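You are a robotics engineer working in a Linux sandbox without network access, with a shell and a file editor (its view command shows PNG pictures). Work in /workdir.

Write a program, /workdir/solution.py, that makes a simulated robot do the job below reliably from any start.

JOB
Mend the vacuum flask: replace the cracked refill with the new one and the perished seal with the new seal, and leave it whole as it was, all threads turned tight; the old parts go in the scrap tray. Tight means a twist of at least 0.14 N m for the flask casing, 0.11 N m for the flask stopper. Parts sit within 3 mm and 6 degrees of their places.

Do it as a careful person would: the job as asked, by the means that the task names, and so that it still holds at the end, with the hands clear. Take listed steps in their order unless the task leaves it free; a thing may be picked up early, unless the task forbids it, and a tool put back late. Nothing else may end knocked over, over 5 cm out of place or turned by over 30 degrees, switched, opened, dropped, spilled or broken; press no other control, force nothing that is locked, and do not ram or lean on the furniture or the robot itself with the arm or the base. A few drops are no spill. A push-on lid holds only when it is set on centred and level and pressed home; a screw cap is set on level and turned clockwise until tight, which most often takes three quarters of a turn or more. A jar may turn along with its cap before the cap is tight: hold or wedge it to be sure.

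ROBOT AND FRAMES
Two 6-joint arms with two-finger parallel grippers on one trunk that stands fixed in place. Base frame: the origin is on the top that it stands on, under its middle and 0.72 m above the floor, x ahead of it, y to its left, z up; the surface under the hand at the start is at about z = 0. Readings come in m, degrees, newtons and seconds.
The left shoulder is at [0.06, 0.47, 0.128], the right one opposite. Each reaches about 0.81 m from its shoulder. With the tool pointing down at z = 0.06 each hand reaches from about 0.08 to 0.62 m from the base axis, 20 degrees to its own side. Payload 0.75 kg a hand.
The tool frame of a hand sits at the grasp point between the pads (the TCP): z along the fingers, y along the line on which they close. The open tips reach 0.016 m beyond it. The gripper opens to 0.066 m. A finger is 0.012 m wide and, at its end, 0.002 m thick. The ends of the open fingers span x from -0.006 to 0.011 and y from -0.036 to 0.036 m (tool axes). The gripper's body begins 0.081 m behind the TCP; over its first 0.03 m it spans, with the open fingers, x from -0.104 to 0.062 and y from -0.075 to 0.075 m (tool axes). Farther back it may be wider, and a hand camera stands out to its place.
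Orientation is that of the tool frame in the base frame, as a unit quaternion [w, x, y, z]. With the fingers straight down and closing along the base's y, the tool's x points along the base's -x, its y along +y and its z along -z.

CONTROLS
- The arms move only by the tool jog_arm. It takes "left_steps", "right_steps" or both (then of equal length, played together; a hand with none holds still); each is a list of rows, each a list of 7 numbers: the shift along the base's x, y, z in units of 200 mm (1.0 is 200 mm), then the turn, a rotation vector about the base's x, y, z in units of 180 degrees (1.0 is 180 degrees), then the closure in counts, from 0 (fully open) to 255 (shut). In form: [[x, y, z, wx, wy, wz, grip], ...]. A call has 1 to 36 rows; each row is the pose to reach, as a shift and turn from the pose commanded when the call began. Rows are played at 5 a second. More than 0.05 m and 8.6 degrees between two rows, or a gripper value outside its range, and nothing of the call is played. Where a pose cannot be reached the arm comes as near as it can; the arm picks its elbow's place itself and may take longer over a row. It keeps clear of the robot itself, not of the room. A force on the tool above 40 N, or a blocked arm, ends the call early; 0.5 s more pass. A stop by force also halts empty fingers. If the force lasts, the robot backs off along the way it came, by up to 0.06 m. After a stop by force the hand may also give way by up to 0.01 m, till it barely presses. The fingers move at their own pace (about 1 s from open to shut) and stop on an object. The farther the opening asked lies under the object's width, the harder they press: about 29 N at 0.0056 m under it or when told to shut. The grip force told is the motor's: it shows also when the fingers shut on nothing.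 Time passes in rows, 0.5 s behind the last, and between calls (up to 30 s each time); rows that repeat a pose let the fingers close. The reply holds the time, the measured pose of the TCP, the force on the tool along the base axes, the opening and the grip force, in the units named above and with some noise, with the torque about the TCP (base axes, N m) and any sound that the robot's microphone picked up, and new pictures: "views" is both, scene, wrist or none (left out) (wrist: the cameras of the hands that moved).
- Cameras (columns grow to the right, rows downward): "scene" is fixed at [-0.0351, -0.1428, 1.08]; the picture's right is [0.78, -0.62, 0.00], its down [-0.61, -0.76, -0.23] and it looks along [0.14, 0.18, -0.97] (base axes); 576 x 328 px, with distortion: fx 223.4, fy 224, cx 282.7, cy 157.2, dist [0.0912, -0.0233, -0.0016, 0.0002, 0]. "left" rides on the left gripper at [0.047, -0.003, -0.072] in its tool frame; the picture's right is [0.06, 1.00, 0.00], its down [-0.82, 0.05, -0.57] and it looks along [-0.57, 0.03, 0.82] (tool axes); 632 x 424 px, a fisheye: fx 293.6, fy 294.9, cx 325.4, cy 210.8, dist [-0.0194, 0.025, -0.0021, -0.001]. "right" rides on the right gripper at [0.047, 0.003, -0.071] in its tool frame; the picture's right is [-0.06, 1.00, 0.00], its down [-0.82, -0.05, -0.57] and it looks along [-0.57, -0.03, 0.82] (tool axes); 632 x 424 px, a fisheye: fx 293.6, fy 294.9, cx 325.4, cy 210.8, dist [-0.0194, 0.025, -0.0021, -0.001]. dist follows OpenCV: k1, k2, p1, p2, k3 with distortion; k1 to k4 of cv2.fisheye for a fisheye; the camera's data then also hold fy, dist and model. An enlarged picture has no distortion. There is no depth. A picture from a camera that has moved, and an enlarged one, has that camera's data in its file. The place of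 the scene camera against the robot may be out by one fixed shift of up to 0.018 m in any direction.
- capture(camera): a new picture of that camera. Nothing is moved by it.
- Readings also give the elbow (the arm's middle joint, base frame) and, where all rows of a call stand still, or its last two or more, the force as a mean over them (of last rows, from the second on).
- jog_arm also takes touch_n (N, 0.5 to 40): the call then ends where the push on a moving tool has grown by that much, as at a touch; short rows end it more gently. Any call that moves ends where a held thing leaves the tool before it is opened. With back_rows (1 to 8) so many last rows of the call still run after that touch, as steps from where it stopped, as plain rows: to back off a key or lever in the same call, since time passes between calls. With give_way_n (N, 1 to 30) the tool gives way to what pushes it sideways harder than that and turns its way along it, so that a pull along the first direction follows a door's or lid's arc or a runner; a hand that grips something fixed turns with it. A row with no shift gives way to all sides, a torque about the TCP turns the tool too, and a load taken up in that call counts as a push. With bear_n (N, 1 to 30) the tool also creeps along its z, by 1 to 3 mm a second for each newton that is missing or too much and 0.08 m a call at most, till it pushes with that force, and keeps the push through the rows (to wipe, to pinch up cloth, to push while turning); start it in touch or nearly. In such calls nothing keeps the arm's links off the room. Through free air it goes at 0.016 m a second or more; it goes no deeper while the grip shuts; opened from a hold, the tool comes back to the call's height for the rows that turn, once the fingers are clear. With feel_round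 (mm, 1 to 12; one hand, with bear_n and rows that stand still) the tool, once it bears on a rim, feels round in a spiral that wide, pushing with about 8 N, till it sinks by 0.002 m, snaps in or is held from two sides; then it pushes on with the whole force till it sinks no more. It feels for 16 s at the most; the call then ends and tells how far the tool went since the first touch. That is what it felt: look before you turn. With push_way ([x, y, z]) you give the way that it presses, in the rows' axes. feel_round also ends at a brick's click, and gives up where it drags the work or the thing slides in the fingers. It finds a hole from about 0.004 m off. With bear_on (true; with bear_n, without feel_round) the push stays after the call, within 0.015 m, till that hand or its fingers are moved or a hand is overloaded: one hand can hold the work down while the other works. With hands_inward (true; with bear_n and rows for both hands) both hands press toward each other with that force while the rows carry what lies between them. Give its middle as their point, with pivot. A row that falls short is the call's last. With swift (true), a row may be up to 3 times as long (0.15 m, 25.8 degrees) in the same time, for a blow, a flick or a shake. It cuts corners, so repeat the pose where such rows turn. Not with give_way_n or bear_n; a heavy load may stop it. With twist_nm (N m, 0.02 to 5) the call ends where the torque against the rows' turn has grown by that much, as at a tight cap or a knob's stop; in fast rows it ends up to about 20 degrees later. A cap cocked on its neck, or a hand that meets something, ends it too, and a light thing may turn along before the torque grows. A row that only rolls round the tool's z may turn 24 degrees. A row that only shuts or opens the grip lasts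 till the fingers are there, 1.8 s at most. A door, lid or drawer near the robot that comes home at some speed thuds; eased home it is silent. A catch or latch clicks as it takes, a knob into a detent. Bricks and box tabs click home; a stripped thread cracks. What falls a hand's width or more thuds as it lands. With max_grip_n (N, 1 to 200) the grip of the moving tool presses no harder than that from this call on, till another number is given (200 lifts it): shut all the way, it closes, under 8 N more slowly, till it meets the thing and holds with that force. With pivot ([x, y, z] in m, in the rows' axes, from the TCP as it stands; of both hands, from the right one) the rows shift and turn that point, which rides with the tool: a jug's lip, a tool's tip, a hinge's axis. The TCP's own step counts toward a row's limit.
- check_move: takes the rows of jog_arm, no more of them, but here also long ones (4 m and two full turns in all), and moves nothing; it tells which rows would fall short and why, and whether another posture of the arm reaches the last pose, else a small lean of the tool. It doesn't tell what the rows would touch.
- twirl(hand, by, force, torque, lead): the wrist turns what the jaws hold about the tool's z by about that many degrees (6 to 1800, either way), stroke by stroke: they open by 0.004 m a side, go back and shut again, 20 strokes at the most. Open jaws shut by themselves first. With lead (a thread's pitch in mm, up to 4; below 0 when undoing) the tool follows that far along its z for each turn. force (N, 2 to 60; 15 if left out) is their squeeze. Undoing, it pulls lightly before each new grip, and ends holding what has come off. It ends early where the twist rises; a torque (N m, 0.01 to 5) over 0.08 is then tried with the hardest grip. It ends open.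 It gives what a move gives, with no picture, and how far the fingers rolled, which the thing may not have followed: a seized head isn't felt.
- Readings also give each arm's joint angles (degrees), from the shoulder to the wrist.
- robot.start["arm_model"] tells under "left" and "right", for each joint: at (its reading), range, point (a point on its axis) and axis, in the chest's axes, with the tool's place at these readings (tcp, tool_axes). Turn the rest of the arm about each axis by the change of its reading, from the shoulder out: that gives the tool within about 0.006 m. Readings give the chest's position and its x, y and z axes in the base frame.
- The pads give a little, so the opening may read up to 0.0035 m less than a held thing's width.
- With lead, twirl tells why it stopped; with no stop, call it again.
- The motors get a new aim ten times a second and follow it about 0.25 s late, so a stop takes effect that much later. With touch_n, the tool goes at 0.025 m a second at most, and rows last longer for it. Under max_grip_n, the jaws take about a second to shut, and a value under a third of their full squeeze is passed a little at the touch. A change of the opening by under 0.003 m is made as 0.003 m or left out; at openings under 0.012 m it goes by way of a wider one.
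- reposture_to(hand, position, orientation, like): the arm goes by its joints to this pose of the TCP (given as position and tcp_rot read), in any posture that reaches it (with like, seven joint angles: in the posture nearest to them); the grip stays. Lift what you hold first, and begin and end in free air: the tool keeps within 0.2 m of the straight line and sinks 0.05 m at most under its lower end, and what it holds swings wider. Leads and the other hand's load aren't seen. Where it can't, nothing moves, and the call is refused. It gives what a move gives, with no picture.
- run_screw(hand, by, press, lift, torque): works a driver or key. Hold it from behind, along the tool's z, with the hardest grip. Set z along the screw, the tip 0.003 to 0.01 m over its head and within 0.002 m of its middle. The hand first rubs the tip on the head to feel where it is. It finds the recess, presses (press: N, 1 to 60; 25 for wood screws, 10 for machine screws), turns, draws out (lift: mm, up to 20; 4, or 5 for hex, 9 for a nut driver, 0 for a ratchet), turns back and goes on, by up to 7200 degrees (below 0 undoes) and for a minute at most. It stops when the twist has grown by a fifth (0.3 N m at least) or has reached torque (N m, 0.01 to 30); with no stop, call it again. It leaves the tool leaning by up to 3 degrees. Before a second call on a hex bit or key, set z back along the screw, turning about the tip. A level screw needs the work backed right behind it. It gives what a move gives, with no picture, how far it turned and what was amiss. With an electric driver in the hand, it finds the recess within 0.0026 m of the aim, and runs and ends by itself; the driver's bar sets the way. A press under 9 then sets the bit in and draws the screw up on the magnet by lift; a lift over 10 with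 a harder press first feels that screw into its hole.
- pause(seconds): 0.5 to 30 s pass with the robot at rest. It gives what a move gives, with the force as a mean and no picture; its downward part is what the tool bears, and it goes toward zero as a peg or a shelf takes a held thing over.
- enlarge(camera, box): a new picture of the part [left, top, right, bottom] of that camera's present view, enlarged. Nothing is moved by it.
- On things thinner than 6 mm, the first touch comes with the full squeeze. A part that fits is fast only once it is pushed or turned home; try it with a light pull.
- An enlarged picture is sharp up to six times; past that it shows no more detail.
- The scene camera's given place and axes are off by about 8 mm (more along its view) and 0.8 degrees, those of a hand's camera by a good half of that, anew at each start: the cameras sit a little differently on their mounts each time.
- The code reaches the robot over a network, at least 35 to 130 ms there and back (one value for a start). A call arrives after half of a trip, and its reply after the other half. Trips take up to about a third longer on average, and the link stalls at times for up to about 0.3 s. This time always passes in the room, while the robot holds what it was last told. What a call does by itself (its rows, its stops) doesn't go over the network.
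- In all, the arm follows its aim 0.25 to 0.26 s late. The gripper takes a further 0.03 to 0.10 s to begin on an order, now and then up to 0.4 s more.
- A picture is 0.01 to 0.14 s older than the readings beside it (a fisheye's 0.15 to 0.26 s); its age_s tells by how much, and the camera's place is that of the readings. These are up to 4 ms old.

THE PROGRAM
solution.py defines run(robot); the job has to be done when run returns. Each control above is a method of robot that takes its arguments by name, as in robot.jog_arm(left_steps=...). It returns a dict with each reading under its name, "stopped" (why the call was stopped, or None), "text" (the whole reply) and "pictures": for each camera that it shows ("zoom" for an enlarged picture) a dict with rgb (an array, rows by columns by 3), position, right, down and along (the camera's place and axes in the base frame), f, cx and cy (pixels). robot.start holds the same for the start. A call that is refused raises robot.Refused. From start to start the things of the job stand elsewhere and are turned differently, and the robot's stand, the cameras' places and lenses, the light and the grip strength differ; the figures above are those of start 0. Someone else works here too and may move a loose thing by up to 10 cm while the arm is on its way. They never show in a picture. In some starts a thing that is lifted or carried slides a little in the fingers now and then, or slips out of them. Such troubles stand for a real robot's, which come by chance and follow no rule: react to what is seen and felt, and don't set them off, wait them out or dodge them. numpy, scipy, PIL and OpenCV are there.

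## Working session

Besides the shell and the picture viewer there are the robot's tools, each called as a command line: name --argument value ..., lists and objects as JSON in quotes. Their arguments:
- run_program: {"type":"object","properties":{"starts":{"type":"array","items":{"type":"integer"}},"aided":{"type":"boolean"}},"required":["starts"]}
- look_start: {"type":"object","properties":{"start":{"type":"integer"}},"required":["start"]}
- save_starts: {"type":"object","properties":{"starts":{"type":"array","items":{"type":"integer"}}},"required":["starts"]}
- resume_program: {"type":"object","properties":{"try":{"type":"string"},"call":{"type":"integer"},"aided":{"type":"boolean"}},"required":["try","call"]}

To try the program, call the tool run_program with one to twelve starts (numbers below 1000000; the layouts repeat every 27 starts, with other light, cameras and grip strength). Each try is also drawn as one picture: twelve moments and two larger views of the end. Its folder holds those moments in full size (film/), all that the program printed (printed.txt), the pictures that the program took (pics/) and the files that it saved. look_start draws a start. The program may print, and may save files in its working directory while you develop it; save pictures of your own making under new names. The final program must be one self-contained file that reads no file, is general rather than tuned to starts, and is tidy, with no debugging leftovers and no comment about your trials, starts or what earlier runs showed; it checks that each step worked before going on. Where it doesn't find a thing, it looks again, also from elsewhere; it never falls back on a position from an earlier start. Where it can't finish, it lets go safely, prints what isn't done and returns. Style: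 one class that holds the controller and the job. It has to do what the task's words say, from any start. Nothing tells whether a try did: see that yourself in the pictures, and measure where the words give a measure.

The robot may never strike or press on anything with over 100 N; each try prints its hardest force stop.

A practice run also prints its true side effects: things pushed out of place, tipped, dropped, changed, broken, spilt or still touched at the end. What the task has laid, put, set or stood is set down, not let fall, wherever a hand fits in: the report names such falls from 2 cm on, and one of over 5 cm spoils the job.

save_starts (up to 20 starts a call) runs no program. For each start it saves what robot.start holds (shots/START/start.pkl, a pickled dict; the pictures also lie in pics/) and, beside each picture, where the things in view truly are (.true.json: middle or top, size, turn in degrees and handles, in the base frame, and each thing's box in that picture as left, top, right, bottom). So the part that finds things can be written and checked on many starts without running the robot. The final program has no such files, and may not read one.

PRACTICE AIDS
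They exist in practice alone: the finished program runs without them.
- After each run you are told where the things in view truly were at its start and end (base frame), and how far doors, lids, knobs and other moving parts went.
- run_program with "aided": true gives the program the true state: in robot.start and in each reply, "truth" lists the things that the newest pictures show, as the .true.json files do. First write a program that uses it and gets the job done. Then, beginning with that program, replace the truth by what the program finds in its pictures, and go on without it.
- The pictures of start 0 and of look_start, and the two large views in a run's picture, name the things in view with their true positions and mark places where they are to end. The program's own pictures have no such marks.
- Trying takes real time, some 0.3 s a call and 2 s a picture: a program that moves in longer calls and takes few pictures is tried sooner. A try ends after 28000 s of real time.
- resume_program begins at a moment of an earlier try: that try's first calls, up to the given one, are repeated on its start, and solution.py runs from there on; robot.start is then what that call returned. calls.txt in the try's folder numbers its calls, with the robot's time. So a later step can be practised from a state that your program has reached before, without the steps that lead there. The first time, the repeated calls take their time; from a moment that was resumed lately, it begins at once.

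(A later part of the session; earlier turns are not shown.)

```bash
cd /workdir; cat src/d_map.py; sed -n 1,300p src/e_ctrl.py
```

```text
# ---- Maps of the table ----

NEARBY = grid(*[np.arange(-64, 65) * MAP_CELL] * 2)


def map_points(height=0.0):
    return grid(*(MAP_CORNER[i] + MAP_CELL * np.arange(MAP_SHAPE[i]) for i in (0, 1)), height)


def on_map(values, points):
    cells = np.rint(np.nan_to_num(points[..., :2] - MAP_CORNER) / MAP_CELL).astype(int)
    cells = np.clip(cells, 0, np.array(MAP_SHAPE) - 1)
    return values[cells[..., 0], cells[..., 1]]


def ring_kernel(inner, outer):
    steps = np.arange(-int(outer / MAP_CELL) - 1, int(outer / MAP_CELL) + 2) * MAP_CELL
    radius = np.hypot(steps, steps[:, None])
    weights = np.clip(np.minimum(radius - inner if inner else 1, outer - radius) / MAP_CELL + 0.5, 0, 1)
    return (weights / weights.sum()).astype(np.float32)


def ring_mean(values, inner, outer):
    return cv2.filter2D(values.astype(np.float32), -1, ring_kernel(inner, outer))


def usual_colour(views, points):
    return np.median(np.vstack([sample(view.rgb, project(view, points[None]))[0, in_sight(view, points)] for view in views]), 0)


def tone(view, name):
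    """One quality of each pixel, judged against the colour of the table."""
    relative = np.log((cv2.GaussianBlur(view.rgb.astype(np.float32), (0, 0), 0.7) + 4) / (view.table_colour + 4))
    light = relative.mean(-1)
    if name == "not table":
        return 1 - tone(view, "table")
    if name == "table":
        red, green, blue = np.moveaxis(cv2.GaussianBlur(relative - light[..., None], (0, 0), 1.5), -1, 0)
        alike = (blue - red > -0.12) & (np.abs(green) < 0.07) & (light > -0.75) & (light < 0.35)
        return cv2.erode(alike.astype(np.float32), np.ones((3, 3)))
    return {"light": np.clip(light, -1, 0), "pale": np.clip(2 * relative[..., 0], 0, 1),
            "warm": np.clip(relative[..., 0] - relative[..., 2], 0, 1),
            "brown": np.clip(2 * (relative[..., 0] - relative[..., 2] - 0.45), 0, 1),
            "red": np.clip(2 * (relative[..., 0] - relative[..., 1] - 0.5), 0, 1)}[name].astype(np.float32)


def from_above(view, name, height):
    """A tone of the view laid out on the map at some height, and where the view shows that well."""
    points = map_points(height)
    seen = unit(view.eye - points)[..., 2] > (0.25 if name == "red" or height > 0.15 else 0.48)
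    seen[seen] = in_sight(view, points[seen])
    return sample(tone(view, name), project(view, points)) * seen, seen


def merged(views, name, height):
    """The mean of a tone on the map over several views; zero where none of them shows it."""
    layers, seen = np.swapaxes([from_above(view, name, height) for view in views], 0, 1)
    return (layers.sum(0) / (seen.sum(0) + 0.3)).astype(np.float32)


def likeness(views, shape):
    """For each place on the map, how much the views agree that such a part stands there."""
    votes, counts = np.zeros((2, len(shape.marks)) + MAP_SHAPE)
    for view in views:
        layers = {key: from_above(view, *key) for key in {mark[:2] for mark in shape.marks}}
        for k, (name, height, *rings) in enumerate(shape.marks):
            values, seen = layers[name, height]
            shown = [ring_mean(seen, *ring) for ring in rings]
            more, less = (ring_mean(values, *ring) / (share + 1e-6) for ring, share in zip(rings, shown))
            usable = np.minimum(*shown) > 0.6
            votes[k] += usable * np.clip(more - less, -0.1, 0.6)
            counts[k] += usable
    return (votes / (counts + 2)).min(0)


def peaks(values, count):
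    """The places of the highest few hills on a map, the highest first."""
    values, points = values.copy(), map_points()
    for _ in range(count):
        cell = np.unravel_index(values.argmax(), MAP_SHAPE)
        yield points[cell], values[cell]
        values[np.linalg.norm(points - points[cell], axis=-1) < 0.05] = -1


def gap_to_rectangle(points, bearing, size):
    """The distance of points in plan from the edge of a rectangle about the origin; below zero inside it."""
    local = np.abs(points @ about(2, np.radians(bearing)))[..., :2] - np.asarray(size) / 2
    return np.linalg.norm(np.maximum(local, 0), axis=-1) + np.minimum(local.max(-1), 0)


def gap_to_tray(tray, points):
    return gap_to_rectangle(points - tray.place, tray.bearing, TRAY_SIZE)


def rectangles(values, size, bearings):
    """For each bearing and place, how much higher the values are within a rectangle than just round it."""
    merits = []
    for bearing in bearings:
        gap = gap_to_rectangle(NEARBY, bearing, size)
        inside, outside = gap < 0, (gap > 0.003) & (gap < 0.02)
        kernel = inside / inside.sum() - outside / outside.sum()
        merits.append(cv2.filter2D(values, -1, kernel.astype(np.float32)))
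    return np.array(merits)


def find_tray(views, allowed):
    """The rectangle of the tray's size whose rim is dark against the table round it and its own floor."""
    light, best = merged(views, "light", TRAY_RIM - 0.004), Record(merit=-1)
    for bearing in range(-90, 90, 3):
        gap, local = gap_to_rectangle(NEARBY, bearing, TRAY_SIZE), NEARBY @ about(2, np.radians(bearing))
        sides = np.argmax(np.concatenate([local[..., :2], -local[..., :2]], -1) - np.tile(TRAY_SIZE / 2, 2), -1)
        rim, outside, inside = np.abs(gap + 0.003) < 0.004, np.abs(gap - 0.014) < 0.007, np.abs(gap + 0.025) < 0.008
        contrasts = []
        for side in range(4):
            zones = [zone & (sides == side) for zone in (rim, outside, inside)]
            kernel = sum(weight * zone / zone.sum() for weight, zone in zip((-1, 0.6, 0.4), zones))
            contrasts.append(cv2.filter2D(light, -1, kernel.astype(np.float32)))
        merit = (np.mean(contrasts, 0) + np.min(contrasts, 0)) / 2 * allowed
        if merit.max() > best.merit:
            best = Record(place=next(peaks(merit, 1))[0], bearing=bearing, merit=merit.max())
    return best


class FlaskMender:
    """The controller of both arms, and the job."""

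    def __init__(self, robot):
        self.robot = robot
        self.reading = dict(robot.start)
        # What is believed of both arms' errors and of the things' places, and the covariance of that.
        self.belief = np.zeros(24)
        self.doubt = np.diag(np.tile(ERROR_SIZE, 2) ** 2)
        self.belief, self.doubt = np.pad(self.belief, (0, 3 * len(THINGS))), np.pad(self.doubt, (0, 3 * len(THINGS)))
        self.hands = []
        for first, side in ((0, "left"), (12, "right")):
            self.hands.append(Record(
                side=side, slots=np.arange(first, first + 12), errors=self.belief[first:first + 12],
                tips_seen=(FINGERTIPS - CAMERA_AT[side]) @ CAMERA_AXES[side], lens=robot.start["pictures"][side],
                closure=OPEN, load=None, last_look=np.zeros(6), slack=np.zeros(6)))
        self.things = []
        for first, (name, shape, stage) in zip(range(24, len(self.belief), 3), THINGS):
            self.things.append(Record(name=name, shape=shape, stage=stage, slots=np.arange(first, first + 3),
                                      place=self.belief[first:first + 3], standing=False, lying=None))
        self.flask, self.casing, self.refill, self.seal, self.old_refill, self.old_seal = self.things
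        self.overviews, self.in_trouble = [], False
        self.worker = self.holder = self.work = None
        self.tray = self.bare = self.clutter = self.off_table = None

    # ---- Readings and the model of the arms ----

    def call(self, control, **arguments):
        reply = getattr(self.robot, control)(**arguments)
        self.reading.update(reply)
        return reply

    @staticmethod
    def require(condition, complaint):
        if not condition:
            raise RuntimeError(complaint)

    def other(self, hand):
        return self.hands[hand is self.hands[0]]

    def opening(self, hand):
        return self.reading[hand.side + "_opening"]

    def read_pose(self, hand):
        w, x, y, z = self.reading[hand.side + "_tcp_rot"]
        return np.array(self.reading[hand.side + "_position"]), Rotation.from_quat([x, y, z, w]).as_matrix()

    def joints(self, hand):
        """The joint angles as read, sharpened by the finer reading of the tool's pose."""
        told = np.radians(np.delete(self.reading[hand.side + "_joint angles"], 2))
        sharp = inverse(hand.side, *self.read_pose(hand), told[3])
        return sharp if np.abs(sharp - told).max() < 0.03 else told

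    def pose(self, hand, joints=None, errors=None):
        """Where the pinch point truly is, and the tool's true axes."""
        joints = self.joints(hand) if joints is None else joints
        errors = hand.errors if errors is None else errors
        tcp, axes = forward(hand.side, joints + errors[:6])[:2]
        return tcp + errors[6:9] + axes @ PINCH, axes

    def solve(self, hand, point, axes, forearm_roll=0.0):
        """The joint readings that truly put the pinch point there; NaN where the arm can't."""
        joints = inverse(hand.side, point - axes @ PINCH - hand.errors[6:9], axes, forearm_roll) - hand.errors[:6]
        within = ((joints > JOINT_LOW) & (joints < JOINT_HIGH)).all(-1, keepdims=True)
        return np.where(within, joints, np.nan)

    def camera(self, hand, joints, errors=None):
        errors = hand.errors if errors is None else errors
        point, axes = self.pose(hand, joints, errors)
        camera_axes = axes @ turned(errors[9:]) @ CAMERA_AXES[hand.side]
        return point + axes @ (FINGERTIPS - PINCH) - camera_axes @ hand.tips_seen, camera_axes

    def load_pose(self, hand):
        """The base and the axis of what the hand holds."""
        point, axes = self.pose(hand)
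        return point + axes @ hand.load.base, axes @ hand.load.axis

    def fresh_view(self, hand, picture):
        view = make_view(picture)
        view.hand, view.joints, view.opening, view.load = hand, self.joints(hand), self.opening(hand), hand.load
        return self.place_view(view)

    def place_view(self, view):
        """Gives a view the true place of its camera, and of the fingers, the load and the post in front of it."""
        hand = view.hand
        view.eye, view.axes = self.camera(hand, view.joints)
        point, axes = self.pose(hand, view.joints)
        corners = FINGER + FINGERTIPS - PINCH + [0, view.opening / 2, 0]
        shaft = SHAFT_FOOT + grid([-0.03, 0.03], [-0.03, 0.03]).reshape(-1, 1, 3) + np.outer([0.04, 0.6], SHAFT_WAY)
        solids = [point + (corners * [1, side, 1]) @ axes.T for side in (-1, 1)] + [shaft.reshape(-1, 3)]
        if view.load:
            ring = view.load.base + view.load.shape.radius * toward(np.arange(0, 360, 30))[:, :2] @ across(view.load.axis)
            solids.append(point + np.vstack([ring, ring + view.load.axis * view.load.shape.height]) @ axes.T)
        view.screens = [ConvexHull(solid).equations - [0, 0, 0, 0.0005] for solid in solids]
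        return view

    # ---- Plain moves ----

    def play(self, hand, poses, closure=None, **options):
        """Sets the fingers and takes the tool through poses (as read), one to a row; true if a twist ended that."""
        tcp, axes = self.read_pose(hand)
        poses = [pose for pair in zip([(tcp, axes), *poses], poses) for pose in poses_between(*pair, 0.048, 0.145)]
        if closure is not None:
            hand.closure, poses = closure, [(tcp, axes), *poses]
        postures = inverse(hand.side, *map(np.array, zip((tcp, axes), *poses)), self.joints(hand)[3])
        for change in np.nan_to_num(np.diff(postures, axis=0)):
            hand.slack = np.clip(hand.slack + change, -JOINT_PLAY, JOINT_PLAY)
        for first in range(0, len(poses), 36):
            part = poses[first:first + 36]
            rows = [[*((p - tcp) / 0.2).tolist(), *(turn_between(axes, a) / np.pi).tolist(), hand.closure] for p, a in part]
            stopped = self.call("jog_arm", **{hand.side + "_steps": rows}, views="none", **options)["stopped"]
            if stopped:
                self.require("torque grew" in stopped, stopped)
                return True
            tcp, axes = part[-1]
        return False

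    def nudge(self, hand, shift, turn=(0, 0, 0), step=0.02):
        """Shifts and turns the tool along a straight line; returns both as one vector."""
        tcp, axes = self.read_pose(hand)
        self.play(hand, poses_between((tcp, axes), (tcp + shift, turned(turn) @ axes), step, 0.12))
        return np.r_[shift, turn]

    def glide(self, hand, point, axes, step=0.02):
        """Heads straight for a true pose. A joint that turns back is asked for its play on top."""
        now = self.joints(hand)
        change = inverse(hand.side, point - axes @ PINCH - hand.errors[6:9], axes, now[3]) - hand.errors[:6] - now
        self.require(np.isfinite(change).all(), f"the {hand.side} hand can't reach its aim")
        change += (np.sign(change) * JOINT_PLAY - hand.slack) * np.minimum(1, np.abs(change) / np.radians(0.15)) ** 2
        (tcp, start), (aim, end) = forward(hand.side, now)[:2], forward(hand.side, now + change)[:2]
        return self.nudge(hand, aim - tcp, turn_between(start, end), step)

    def settle(self, hand, point, axes, within=0.001):
        """Goes to a true pose nearby and works off what the soft joints leave over."""
        for _ in range(6):
            now, now_axes = self.pose(hand)
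            if np.linalg.norm((point - now) * [1, 1, 0.6]) < within and np.linalg.norm(turn_between(now_axes, axes)) < 6 * within + 0.003:
                return
            self.glide(hand, point, axes)

    def go_straight(self, hand, point, axes, within=0.001, step=0.02):
        """A straight way in short stretches, each of which corrects the last one's drift."""
        start = self.pose(hand)[0]
        count = int(np.linalg.norm(point - start) / step) + 1
        for k in range(1, count + 1):
            self.glide(hand, start + (point - start) * k / count, axes, step / 3)
        self.settle(hand, point, axes, within)

    def rise(self, hand, height):
        """Takes the pinch straight up to a height, or as near to that as the arm reaches."""
        point, axes = self.pose(hand)
        rises = np.linspace(0, height - point[2], 16)
        reachable = np.isfinite(self.solve(hand, point + np.outer(rises, UP), axes, self.joints(hand)[3])).all(-1)
        rise = rises[reachable].max(initial=0)
        if rise > 0.004:
            self.go_straight(hand, point + rise * UP, axes, 0.004, 0.03)

    def push_down(self, hand, point, axes, force=4, step=0.003):
        """Lowers the pinch toward a point; true if it bears on something with that force first. It then eases off."""
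        free, push, stalls, strain = 5.0, 0.0, 0, np.zeros(6)
        while self.pose(hand)[0][2] > point[2] + 0.0005:
            height = self.pose(hand)[0][2]
            if stalls < 2 and push < free + 8:
                strain += self.glide(hand, np.r_[point[:2], height - step], axes)
            else:
                strain += self.nudge(hand, -0.0025 * UP)
            push = self.reading[hand.side + "_ft_force"][2]
            if height - self.pose(hand)[0][2] > step / 2 and push < free + 4:
                free, stalls, strain = max(push, 0), 0, np.zeros(6)
                continue
            stalls += 1
            if push - free > force + 10 * (stalls == 1) or push > 32 or stalls > 5 + force / 1.5:
                self.nudge(hand, -0.8 * strain[:3], -0.8 * strain[3:], 0.005)
                return True
        return False

    def lean_down(self, hand):
        """Leans lightly on a standing thing that the hand holds, as the joints might else creep and lift it."""
        for _ in range(7):
            if self.reading[hand.side + "_ft_force"][2] < 4:
                self.nudge(hand, -0.003 * UP)

    def grip(self, hand, width, force=200):
        """Opens the fingers to a width or, with none, shuts them on what is between them."""
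        self.play(hand, [self.read_pose(hand)], closure_for(width), max_grip_n=force)

    def roll(self, hand, degrees, **options):
        """Grips hard and turns the last joint alone, anticlockwise above zero; true if a twist ended that."""
        tcp, axes = self.read_pose(hand)
        angles = np.radians(np.r_[np.linspace(0, degrees, int(abs(degrees) / 6) + 2)[1:], degrees])
        return self.play(hand, [(tcp, axes @ about(2, -angle)) for angle in angles], SHUT, max_grip_n=200, **options)

    # ---- Keeping clear ----

    def balls(self, hand, joints, load=None):
        """Balls (x, y, z, radius) that cover the hand, its load and, last of all, nine for the arm."""
        tcp, axes, elbow, wrist = forward(hand.side, joints + hand.errors[:6])
        finger = FINGER_BALLS + [0, WIDEST / 2, 0, 0]
        local = np.vstack([finger, finger * [1, -1, 1, 1], HAND_BALLS] + ([] if load is None else [load.balls]))
        middles = [tcp[..., None, :] + np.einsum("...ij,kj->...ki", axes, local[:, :3])]
        for start, end, shares in ((wrist, elbow, [0.15, 0.3, 0.45, 0.6, 0.8]), (elbow, SHOULDER[hand.side], [0, 0.2, 0.4, 0.6])):
            middles.append(start[..., None, :] + (end - start)[..., None, :] * np.array(shares)[:, None])
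        middles = np.concatenate(middles, -2) + hand.errors[6:9]
        radii = np.r_[local[:, 3], [0.04] * 5, [0.055] * 4]
        return np.concatenate([middles, np.broadcast_to(radii[:, None], middles.shape[:-1] + (1,))], -1)

    def room_at(self, points, ignore=(), clutter=True):
        """The distance of points from the post, the tray, the job's things and whatever else stands there."""
        gaps = [gap_to_cylinder(points, SHAFT_FOOT, POST_RADIUS, POST_HEIGHT),
                np.linalg.norm(np.cross(points - SHAFT_FOOT, SHAFT_WAY), axis=-1) - SHAFT_RADIUS]
        gaps += [gap_to_cylinder(points, thing.place, thing.shape.radius, thing.place[2] + thing.shape.height)
                 for thing in self.things if thing.standing and thing.name not in [other.name for other in ignore]]
        if self.tray is not None:
            gaps.append(gap_to_prism(gap_to_tray(self.tray, points), points, TRAY_RIM))
        if self.clutter is not None and clutter:
            gaps.append(gap_to_prism(on_map(self.clutter, points), points, CLUTTER_HEIGHT))
        return np.min(gaps, 0)

    def clearance(self, hand, joints, ignore=(), load=None, others=None, table=False):
        """The least gap round the arm in each of these postures; -1 for one that it can't take.

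        others are the balls of the other arm; left out, that arm counts where it now is.
        """
        balls = self.balls(hand, joints, load)
        middles, radii = balls[..., :3], balls[..., 3]
        gaps = self.room_at(middles, ignore)
        for side, shoulder in SHOULDER.items():
            part = slice(0, -9 if side == hand.side else None)
            for radius, height in ((0.105, 0.02), (0.09, 0.17)):
                gaps[..., part] = np.minimum(gaps[..., part], gap_to_cylinder(middles[..., part, :], shoulder, radius, height))
        other = self.other(hand)
        others = self.balls(other, self.joints(other), other.load) if others is None else others
        if len(others):
            gaps_between = cdist(np.nan_to_num(middles).reshape(-1, 3), others[:, :3]) - others[:, 3]
            gaps = np.minimum(gaps, gaps_between.min(1).reshape(gaps.shape))
        if table:
            gaps = np.minimum(gaps, middles[..., 2] + 0.016)
        return np.nan_to_num((gaps - radii).min(-1), nan=-1.0)

    def plan_route(self, hand, goal):
        """Corners (joint angles) of a short, low way to the goal that keeps well clear of everything, and its least gap."""
        start = self.joints(hand)
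        ends, end_axes = self.pose(hand, np.array([start, goal]))
        middle, middle_axes = self.pose(hand, (start + goal) / 2)
        detours = grid(*[[0, -0.06, 0.06, -0.13, 0.13]] * 2).reshape(-1, 3)
        routes = []
        for level in (0, 0.05, 0.1, 0.15, 0.19, 0.23, 0.27, 0.3, 0.33):
            raised = np.vstack([ends, middle + detours])
            raised[:, 2] = np.maximum(raised[:, 2], level)
            corners = self.solve(hand, raised, np.concatenate([end_axes, [middle_axes] * len(detours)]))
            corners[:2] = np.where(np.isnan(corners[:2]), [start, goal], corners[:2])
            routes += [[start, corners[0], via, corners[1], goal]
                       for via in [corners[:2].mean(0), *corners[2:]] if not np.isnan(via).any()]
        routes = np.array(routes)
        legs = np.diff(routes, axis=1)
        postures = routes[:, :-1, None] + legs[:, :, None] * np.linspace(0.04, 1, 25)[:, None]
        gaps = self.clearance(hand, postures, load=hand.load, table=True)
        lengths = np.linalg.norm(legs * [1, 1, 1, 0.5, 0.5, 0.2], axis=-1)
        tight = 8 * risk_of(gaps)
        cost = lengths.sum(1) + (tight.mean(2) * (lengths + 0.1)).sum(1) + 0.3 * tight.max((1, 2))
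        heights = self.pose(hand, routes[:, 1:4])[0][..., 2].mean(1)
        # A load travels low, where a slip does least harm; an empty hand passes over whatever may have been moved.
        cost += 8 * heights if hand.load else 60 * np.maximum(0.23 - heights, 0) * max(0, np.linalg.norm((ends[1] - ends[0])[:2]) - 0.06)
        # A way may begin closer to something than it should, as long as it leads off from there.
        overlap = min(0, self.clearance(hand, start, load=hand.load, table=True))
        return routes[cost.argmin()], gaps[cost.argmin()].min() - overlap

    def postures_along(self, hand, corners):
        """Joint angles along a route, one set for each row."""
        postures, pace = [], 0.02 if hand.load else 0.04
        for start, end in zip(corners[:-1], corners[1:]):
            tcps, turns = forward(hand.side, np.linspace(start, end, 41))[:2]
            shift = np.linalg.norm(np.diff(tcps, axis=0), axis=1).max()
            turn = max(np.linalg.norm(turn_between(a, b)) for a, b in zip(turns[:-1], turns[1:]))
            count = int(np.ceil(max(40 * shift / pace, 40 * turn / 0.13, np.abs(end - start).max() / 0.15) - 0.02))
            postures += list(np.linspace(start, end, count + 1)[1:])
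        return postures

    def travel(self, hand, point, axes, may_ask=True):
        """Takes the hand through free air to a true pose; if the way is tight, it may ask the other hand to make way."""
        goal = self.solve(hand, point, axes)
        if np.isnan(goal).any():
            goal = self.solve(hand, point, axes, np.pi)
        self.require(np.isfinite(goal).all(), f"the {hand.side} hand can't reach its aim")
        route, gap = self.plan_route(hand, goal)
        if gap < 0.012 and may_ask and self.make_way_for(hand):
            route, gap = self.plan_route(hand, goal)
        self.require(gap > -0.006, f"the {hand.side} hand has no free way")
        postures = self.postures_along(hand, route)
        postures = [posture for posture in postures[:-1] if abs(posture[4]) > 0.1] + postures[-1:]
        while postures:
            bend = self.joints(hand)[4]
            stretch = list(takewhile(lambda posture: posture[4] * bend > 0, postures))
            if stretch:
                self.play(hand, [forward(hand.side, posture)[:2] for posture in stretch])
            del postures[:len(stretch) or self.cross_over(hand, postures)]

    def cross_over(self, hand, postures):
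```

```bash
cd /workdir; sed -n 301,600p src/e_ctrl.py; cat src/f_plan.py
```

```text
        """Rows can't take the wrist through straight, so the arm goes by its joints; tells how many postures on."""
        for count, posture in enumerate(postures[:6], 1):
            tcp, axes = forward(hand.side, posture)[:2]
            x, y, z, w = Rotation.from_matrix(axes).as_quat()
            try:
                reply = self.call("reposture_to", hand=hand.side, position=tcp.tolist(), orientation=[w, x, y, z],
                                  like=np.insert(np.degrees(posture), 2, 0).tolist())
            except self.robot.Refused:
                continue
            self.require(not reply["stopped"], reply["stopped"])
            return count
        raise RuntimeError(f"the {hand.side} arm finds no way to turn its wrist over")

    # ---- Looking ----

    def close_up(self, hand, points, margin=0.012):
        """An enlarged picture round these points."""
        self.call("pause", seconds=0.5)
        lens = self.fresh_view(hand, hand.lens)
        pixels = project(lens, (points[:, None] + margin * np.vstack([np.eye(3), -np.eye(3)])).reshape(-1, 3))
        size = np.array(lens.rgb.shape[1::-1])
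        box = np.r_[np.clip(pixels.min(0), 0, size - 40), np.clip(pixels.max(0), 40, size)]
        picture = self.call("enlarge", camera=hand.side, box=[int(edge) for edge in box])["pictures"]["zoom"]
        return self.fresh_view(hand, picture)

    def find_own_fingers(self, hand):
        """Learns how the camera sits on the hand."""
        view = make_view(self.call("enlarge", camera=hand.side, box=[130, 60, 520, 320])["pictures"]["zoom"])
        view.eye, view.axes = CAMERA_AT[hand.side], CAMERA_AXES[hand.side]
        tips, share = find_fingertips(view, self.opening(hand))
        if share > 0.5:
            hand.tips_seen = (tips - view.eye) @ view.axes
        return share > 0.5

    def put(self, thing, place, spread=0.005):
        """Notes that a thing now stands at about this place."""
        thing.place[:], thing.standing = place, True
        self.doubt[thing.slots] = self.doubt[:, thing.slots] = 0
        self.doubt[thing.slots, thing.slots] = np.array([spread, spread, 0.0003]) ** 2

    def inspect(self, view, thing):
        """Fits an upright thing to a view; if it is there, its place and the arm's errors are corrected by that."""
        hand, top = view.hand, thing.place + UP * thing.shape.height
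        self.place_view(view)
        moved, hand.last_look = np.abs(view.joints - hand.last_look).max(), view.joints
        self.doubt[hand.slots, hand.slots] += ERROR_DRIFT ** 2 * min(1.0, 0.05 + moved)
        effect = np.zeros((6, len(self.belief)))
        effect[:3, thing.slots] = np.eye(3)
        for slot, change in zip(hand.slots, 1e-4 * np.eye(12)):
            eye, axes = self.camera(hand, view.joints, hand.errors + change)
            turn = turn_between(view.axes, axes)
            effect[:, slot] = -1e4 * np.r_[eye - view.eye + np.cross(turn, top - view.eye), turn]
        expected = effect @ self.doubt @ effect.T
        found = match(view, thing.shape, thing.place, UP, expected + loosely(0.001, 0.3))
        self.debug_fit(view, thing, found)
        if found.share < 0.6:
            return False
        miss = np.r_[found.top - top, np.cross(UP, found.axis)[:2]]
        weight = np.linalg.inv((expected + found.doubt * (1 + (4 * (1 - found.share)) ** 4))[:5, :5])
        surprise = miss @ weight @ miss
        self.debug_surprise(surprise)
        if surprise > 25:
            return False
        gain = self.doubt @ effect[:5].T @ weight
        self.belief += gain @ miss
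        self.doubt -= gain @ effect[:5] @ self.doubt
        self.doubt = (self.doubt + self.doubt.T) / 2
        return True

    def shows(self, view, thing):
        """How much of a thing's outline lies free in a view."""
        points = outline(Record(**{**vars(view), "screens": []}), thing.shape, thing.place, UP)[0]
        ends = thing.place + np.outer([0, thing.shape.height], UP)
        if len(points) < 20 or not in_sight(Record(**{**vars(view), "screens": []}), ends).all():
            return 0.0
        rays = points[:, None] + (view.eye - points)[:, None] * np.linspace(0.02, 0.9, 30)[:, None]
        return float((in_sight(view, points) & (self.room_at(rays, [thing], False).min(1) > 0)).mean())

    def study(self, thing, views):
        """Inspects a thing in those views that show it well; tells in how many it was found."""
        good = [view for view in views if self.shows(view, thing) > 0.7]
        count = sum(self.inspect(view, thing) for view in sorted(good, key=lambda view: unit(view.eye - thing.place)[2]))
        for view in views:
            self.place_view(view)
        return count

    def possible_places(self, thing, within):
        """The cells of the map where a thing may have got to, within so far of its last place."""
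        points = map_points(0.01)
        reach = np.min([apart(points, shoulder) for shoulder in SHOULDER.values()], 0)
        allowed = (self.room_at(points) > 0.5 * thing.shape.radius) & (ring_mean(self.bare, 0.035, 0.06) > 0.4)
        if thing is self.old_refill or thing is self.old_seal:
            allowed |= gap_to_tray(self.tray, points) < 0
        return allowed & (reach > 0.11) & (reach < 0.6) & (apart(points, thing.place) < within)

    def ground(self, place):
        """The point of the table, or of the tray's floor, under a place."""
        return np.r_[place[:2], TRAY_FLOOR if self.tray is not None and gap_to_tray(self.tray, place) < 0 else 0.0]

    def locate(self, thing, views, within=np.inf):
        """Searches the views for a standing thing: of the likeliest places it takes the one that most views confirm."""
        thing.standing = False
        before, best = (self.belief.copy(), self.doubt.copy()), (0, None, None)
        for place, merit in peaks(likeness(views, thing.shape) * self.possible_places(thing, within), 3):
            self.debug_peak(thing, place, merit)
            if merit > 0.09:
                self.put(thing, self.ground(place), 0.004 if self.flask.standing else 0.02)
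                tried = merit * self.study(thing, views), self.belief.copy(), self.doubt.copy()
                best = tried if tried[0] > best[0] else best
                self.belief[:], self.doubt[:] = before
        thing.standing = best[0] > 0
        if thing.standing:
            self.belief[:], self.doubt[:] = best[1:]
        for view in views:
            self.place_view(view)
        return thing.standing

    def locate_fallen(self, thing, views, within):
        """Searches the views for a long part that lies on its side."""
        shape, bearings, fits = thing.shape, np.arange(0, 180, 6), []
        if shape.height < 2 * shape.radius:
            return False
        tones = sum(merged(views, name, shape.radius) for name in ("warm", "not table")) / 2
        merits = rectangles(tones, (shape.height, 2 * shape.radius), bearings)
        for place, merit in peaks(merits.max(0) * self.possible_places(thing, within), 4):
            middle, along = self.ground(place) + shape.radius * UP, toward(on_map(bearings[merits.argmax(0)], place))
            self.debug_peak(thing, place, merit)
            for view in sorted(views, key=lambda view: np.linalg.norm(view.eye - middle))[:4 if merit > 0.2 else 0]:
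                if in_sight(view, middle + np.outer([-0.5, 0, 0.5], along * shape.height)).all():
                    fits += [match_fallen(view, shape, middle, axis) for axis in (along, -along)]
        fits = [fit for fit in fits if fit.share > 0.55]
        self.debug_fallen(thing, fits)
        if fits:
            thing.lying = max(fits, key=lambda fit: fit.share)
            thing.place[:] = self.ground(thing.lying.middle)
        return bool(fits)

    def map_bare_table(self):
        bare = sum(from_above(view, "table", 0.0)[0] > 0.5 for view in self.overviews) > 0
        patches = cv2.connectedComponents((ring_mean(bare, 0, 0.012) > 0.9).astype(np.uint8))[1]
        self.bare = ring_mean(patches == 1 + np.bincount(patches.ravel(), minlength=2)[1:].argmax(), 0, 0.012) > 0.02

    def behind_flask(self):
        """The cells of the map that the overviews would show, were the flask not in the way."""
        hidden, shown = np.zeros((2,) + MAP_SHAPE, bool)
        points = map_points()
        for view in self.overviews if self.flask.standing else ():
            rays = points + (view.eye - points) * np.linspace(0, FLASK.height / view.eye[2], 8)[:, None, None, None]
            seen, blocked = from_above(view, "table", 0.0)[1], apart(rays, self.flask.place).min(0) < FLASK.radius + 0.015
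            hidden, shown = hidden | seen & blocked, shown | seen & ~blocked
        return hidden & ~shown

    def map_table(self):
        """Maps where the table has been seen bare; whatever else stands on it is kept clear of."""
        self.map_bare_table()
        bare = self.bare
        table = np.zeros(MAP_SHAPE, np.uint8)
        cv2.fillConvexPoly(table, cv2.convexHull(cv2.findNonZero(bare.astype(np.uint8))), 1)
        self.off_table = MAP_CELL * cv2.distanceTransform(table, cv2.DIST_L2, 5)
        self.tray = self.clutter = None
        self.tray = find_tray(self.overviews, self.off_table > 0.05)
        points = map_points()
        known = (self.room_at(points) < 0.02) | self.behind_flask()
        for shoulder in SHOULDER.values():
            known |= (np.abs(points - shoulder + [0.04, 0, 0])[..., :2] < [0.16, 0.125]).all(-1)
        unknown = (self.off_table > 0) & ~bare & ~known
        unknown = ring_mean(ring_mean(unknown, 0, 0.032) > 0.97, 0, 0.045) * unknown > 0.01
        self.clutter = MAP_CELL * cv2.distanceTransform((~unknown).astype(np.uint8), cv2.DIST_L2, 5)

    def take_stock(self):
        """Finds everything in the overviews taken so far."""
        middle = grid(np.arange(0, 0.25, 0.01), np.arange(-0.35, 0.35, 0.01)).reshape(-1, 3)
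        for hand in self.hands:
            views = [view for view in self.overviews if view.hand is hand]
            for view in views:
                view.table_colour = usual_colour(views, middle)
        self.map_bare_table()
        self.locate(self.flask, self.overviews)
        self.map_table()
        self.locate(self.seal, self.overviews)
        self.locate(self.refill, self.overviews)

    def measure(self, hand, thing):
        """Looks closely at a standing thing; true if it is where it is expected, and its place is then exact."""
        ends = thing.place + np.outer([0, thing.shape.height], UP)
        view = self.close_up(hand, ends, thing.shape.radius + 0.01)
        if self.inspect(view, thing):
            return True
        before = self.belief.copy(), self.doubt.copy()
        self.put(thing, thing.place, 0.008)
        self.doubt[hand.slots, hand.slots] += (0.4 * ERROR_SIZE) ** 2
        if self.inspect(view, thing):
            return True
        self.belief[:], self.doubt[:] = before
        return False

    def sight_load(self, viewer, carrier, length):
        """Looks at the lower end of a held part to learn how it sits in the fingers; true if it is about as expected."""
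        load, (base, axis), own = carrier.load, self.load_pose(carrier), viewer is carrier
        view = self.close_up(viewer, base + np.outer([-0.008, length], axis), load.shape.radius + 0.008)
        if own:
            view.screens.pop()
        for spread in [0.002] if own else [0.002, 0.006]:
            found = match(view, load.shape, *self.load_pose(carrier), loosely(spread, 700 * spread))
            self.debug_load(view, carrier, found)
            if found.share > 0.65 and found.rim_share > 0.62 * own:
                self.hold(carrier, load.thing, found.base, found.axis, square=own)
                return True
        return False

    def sight_slid_load(self, hand):
        """Looks for a part that may have slid or swung in the fingers."""
        view, load = self.overview(hand), hand.load
        view.screens.pop()
        found = match_held(view, load.shape, *self.pose(hand), load.base, load.axis)
        self.debug_slid(view, hand, found)
        if found.merit > 1.15:
            self.hold(hand, load.thing, found.base, found.axis, square=True)

    def casing_height(self):
        """How high over the base of the held foot the holder's camera shows the red of the casing to begin."""
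        view = self.close_up(self.holder, self.held_foot() + np.outer([0.01, 0.05], UP), 0.035)
        base, heights = self.held_foot(), np.arange(0.012, 0.05, 0.0001)
        wall = base + CASING.radius * toward(bearing_of(view.eye - base) + np.arange(-30, 31, 3))[:, None] + np.outer(heights, UP)
        red, green, _ = np.moveaxis(sample(view.rgb.astype(np.float32), project(view, wall)), -1, 0)
        redness = np.median(red - green, 0)
        return heights[np.cumsum(max(0.4 * redness.max(), 8) - redness).argmax()]

    def casing_middle(self):
        """Where the worker, with its fingers round the casing on the foot, sees its axis at the height of the grip."""
        base = self.flask.place + 0.027 * UP
        view = self.close_up(self.worker, base + np.outer([0, CASING.grip], UP), CASING.radius + 0.008)
        found = match(view, CASING, base, UP, loosely(0.003, 1.5))
        self.debug_middle(view, found)
        base, axis = (found.base, found.axis) if found.share > 0.6 else (base, UP)
        return base + axis * (FLASK.grip - base[2])

    def overview(self, hand):
        """A whole picture, with the colour that the table has in it once that has been mapped."""
        self.call("pause", seconds=0.5)
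        view = self.fresh_view(hand, self.call("capture", camera=hand.side)["pictures"][hand.side])
        if self.bare is not None:
            points = map_points()[self.bare][::7]
            points = points[in_sight(view, points)]
            nearest = points[np.argsort(apart(points, view.eye))[:1500]]
            view.table_colour = usual_colour([view], nearest) if len(nearest) else self.overviews[0].table_colour
        return view

    def survey(self, hand, stations):
        """Takes a picture from each station that the hand is free to go to."""
        mirror, views = 1 if hand.side == "left" else -1, []
        for x, y, bearing, dip in stations:
            pose = np.array([x, y * mirror, SAFE_HEIGHT]), attitude(bearing * mirror, dip)
            if self.clearance(hand, self.solve(hand, *pose), load=hand.load) > 0.01:
                self.travel(hand, *pose)
                views.append(self.overview(hand))
        return views

    def search(self, hand, thing):
        """Looks for a thing that is not where it was: from round its last place, then from farther off."""
        print(f"Looking for the {thing.name}.")
        self.rise(hand, thing.shape.height + 0.04)
        self.make_way_for(hand)
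        thing.standing, thing.lying, views = False, None, []
        bearings = bearing_of(thing.place - SHOULDER[hand.side]) + np.arange(-120, 121, 15)
        points, axes = thing.place * [1, 1, 0] + SAFE_HEIGHT * UP - 0.1 * toward(bearings), attitude(bearings)
        risks = self.risk(hand, points, axes) + 0.001 * np.abs(bearings - bearings.mean())
        while len(views) < 3 and risks.min() < 1:
            best = risks.argmin()
            self.travel(hand, points[best], axes[best])
            views.append(self.overview(hand))
            risks[np.abs(bearings - bearings[best]) < 50] = np.inf
        for stations, within in (([], 0.16), (STATIONS, 0.25), (MORE_STATIONS, np.inf)):
            views += self.survey(hand, stations)
            if views and (self.locate(thing, views, within) or self.locate_fallen(thing, views, within)):
                return
        raise RuntimeError(f"the {thing.name} can't be found")

    # ---- Planning ----

    def risk(self, hand, points, axes, **options):
        """The risk of poses: that of their least clearance, and more for awkward postures."""
        joints = self.solve(hand, points, axes)
        near_limit = np.maximum(1 - np.minimum(joints - JOINT_LOW, JOINT_HIGH - joints).min(-1) / 0.1, 0)
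        straight_wrist = np.maximum(1 - np.abs(joints[..., 4]) / 0.26, 0)
        behind_post = (points[..., 0] < 0) & (points[..., 1] * SHOULDER[hand.side][1] < 0)
        risk = risk_of(self.clearance(hand, joints, **options)) + near_limit ** 2 + 10 * straight_wrist ** 2
        return np.nan_to_num(risk + 100 * behind_post, nan=1e6)

    @staticmethod
    def way_in(thing, axes):
        """The places of the pinch for a first look at a standing thing, for a close one, and for the grip."""
        shape = thing.shape
        grip = thing.place + UP * shape.grip + axes @ shape.aside
        over = grip + UP * (shape.height - shape.grip + shape.aside[2] + HOVER)
        return over + 0.015 * UP + shape.stand_back * np.cross(UP, axes[..., 1]), over, grip

    def plan_pick(self, hand, thing, dips=(90,), ignore=(), others=None):
        """The attitude in which the hand best looks at a thing from above and takes it, with its risk."""
        offsets, slopes = np.array([(offset, dip) for dip in dips for offset in
                                    (range(-180, 180, 10) if dip == 90 else range(-30, 31, 10))]).T
        bearings = bearing_of(thing.place - SHOULDER[hand.side]) + offsets + 180 * (slopes > 90)
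        axes = attitude(bearings, slopes)
        risks = self.risk(hand, np.stack(self.way_in(thing, axes)), axes, ignore=[thing, *ignore], others=others).max(0)
        best = np.argmin(risks + 4e-4 * np.abs(offsets) + 0.01 * (90 - slopes))
        return Record(axes=axes[best], dip=slopes[best], risk=risks[best] + 0.01 * (max(dips) - slopes[best]))

    def reach_of(self, hand, points):
        return apart(points, SHOULDER[hand.side])

    def free_spots(self, thing):
        """Places on the table where a thing can stand."""
        spots, radius = map_points()[::6, ::6].reshape(-1, 3), thing.shape.radius
        room = np.minimum(on_map(self.off_table, spots), self.room_at(spots + 0.005 * UP, [thing]))
        return spots[(room > radius + 0.025) & (spots[:, 0] > -0.06)]

    def poses_at_work(self, spot, bearing):
        """Per hand, the places of the pinch and the attitudes that the work on a spot takes."""
        holds = [(spot + UP * hold.height + toward(bearing) * (hold.past - back), attitude(bearing, hold.dip))
                 for hold in (FOOT_HOLD, REFILL_HOLD) for back in (0, 0.05)]
        turns = [(spot + UP * height + 0 * toward(bearing), attitude(bearing + 180 + roll))
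                 for height, roll in ((FLASK.grip, -STROKE / 2), (FLASK.grip, STROKE / 2), (FLASK.grip, 0), (LIFTED, 0))]
        return [(hand, *map(np.array, zip(*poses))) for hand, poses in ((self.holder, holds), (self.worker, turns))]

    def waiting_risks(self, work):
        """By name, for the parts that wait on the table: the risk that they are in the way or hard to take in their turn."""
        holder, worker = (self.balls(hand, self.solve(hand, points, axes))
                          for hand, points, axes in self.poses_at_work(work.spot, work.bearing))
        reserved = np.vstack([*holder, *worker])
        waiting = [thing for thing in (self.refill, self.seal, self.casing) if thing.standing]
        return {thing.name: self.plan_pick(self.worker, thing, ignore=waiting[:k], others=holder[0]).risk + risk_of(
                    (gap_to_cylinder(reserved[:, :3], thing.place, thing.shape.radius, thing.shape.height) - reserved[:, 3]).min())
                for k, thing in enumerate(waiting)}

    def choose_work_spot(self):
        """Where the flask is best worked on, and from which bearing the holder comes."""
        start = self.flask.place.copy()
        spots = self.free_spots(self.flask)
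        spots = np.vstack([start, spots[(self.reach_of(self.worker, spots) < 0.45) & (self.reach_of(self.holder, spots) < 0.76)]])
        offsets = np.arange(-52.5, 53, 7.5)
        bearings = bearing_of(spots - SHOULDER[self.holder.side])[:, None] + offsets
        poses = self.poses_at_work(spots[:, None], bearings)
        cleared, as_it_is = (sum(self.risk(*pose, ignore=ignore, others=[]).max(0) for pose in poses)
                             for ignore in (self.things, [self.flask]))
        carrying = np.r_[0, 0.4 * MOVING_RISK + 0.3 * np.linalg.norm(spots[1:] - start, axis=1)]
        cleared += carrying[:, None] + 0.004 * np.abs(offsets)
        least = np.minimum(as_it_is + carrying[:, None] + 0.004 * np.abs(offsets), cleared + MOVING_RISK)
        best = Record(risk=np.inf)
        for k in np.argsort(least.min(1))[:250]:
            if least[k].min() >= best.risk:
                break
            work = Record(spot=spots[k], bearing=bearings[k, least[k].argmin()], risk=cleared[k, least[k].argmin()])
            self.flask.place[:] = work.spot
            risks = self.waiting_risks(work)
            work.risk += sum(min(risks[thing.name], self.moving_risk(thing)) for thing in (self.refill, self.seal))
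            best = min(best, work, key=lambda choice: choice.risk)
        self.flask.place[:] = start
        return best

    def moving_risk(self, thing):
        return MOVING_RISK + self.plan_pick(self.worker, thing, ANY_DIP, others=[]).risk

    def choose_spot(self, hand, thing, near, dip, rate, good=0.0):
        """A free spot for a thing that is near and has little risk, for the hand and by a rating that is good at best."""
        spots, before = self.free_spots(thing), (thing.place.copy(), thing.standing)
        spots = spots[self.reach_of(hand, spots) < (0.55 if dip == 90 else 0.7)]
        best, thing.standing = Record(risk=np.inf), True
        for spot in spots[np.argsort(apart(spots, near))][:700]:
            carrying = 2 * apart(spot, near)
            if best.risk < good + carrying:
                break
            thing.place[:] = spot
            plan = self.plan_pick(hand, thing, [dip])
            plan.risk, plan.spot = plan.risk + carrying, spot
            if plan.risk + good < best.risk:
                plan.risk += rate()
                best = min(best, plan, key=lambda choice: choice.risk)
        thing.place[:], thing.standing = before
        self.require(best.risk < good + 30, f"there is no room to set the {thing.name} down")
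        return best

    def plan_tray(self, aside, turn, dip):
        """The holder's best attitude over a spot so far beside the tray's long axis, about so far turned from it."""
        spot = self.tray.place + aside * toward(self.tray.bearing + 90) + TRAY_FLOOR * UP
        offsets = np.array([0, 8, -8, 16, -16] * 2)
        axes = attitude(self.tray.bearing + turn + offsets + np.repeat([0, 180], 5), dip)
        risks = self.risk(self.holder, spot + 0.05 * UP + np.zeros((10, 3)), axes, others=[]) + 0.01 * np.abs(offsets)
        return Record(spot=spot, axes=axes[risks.argmin()], risk=risks.min())
```

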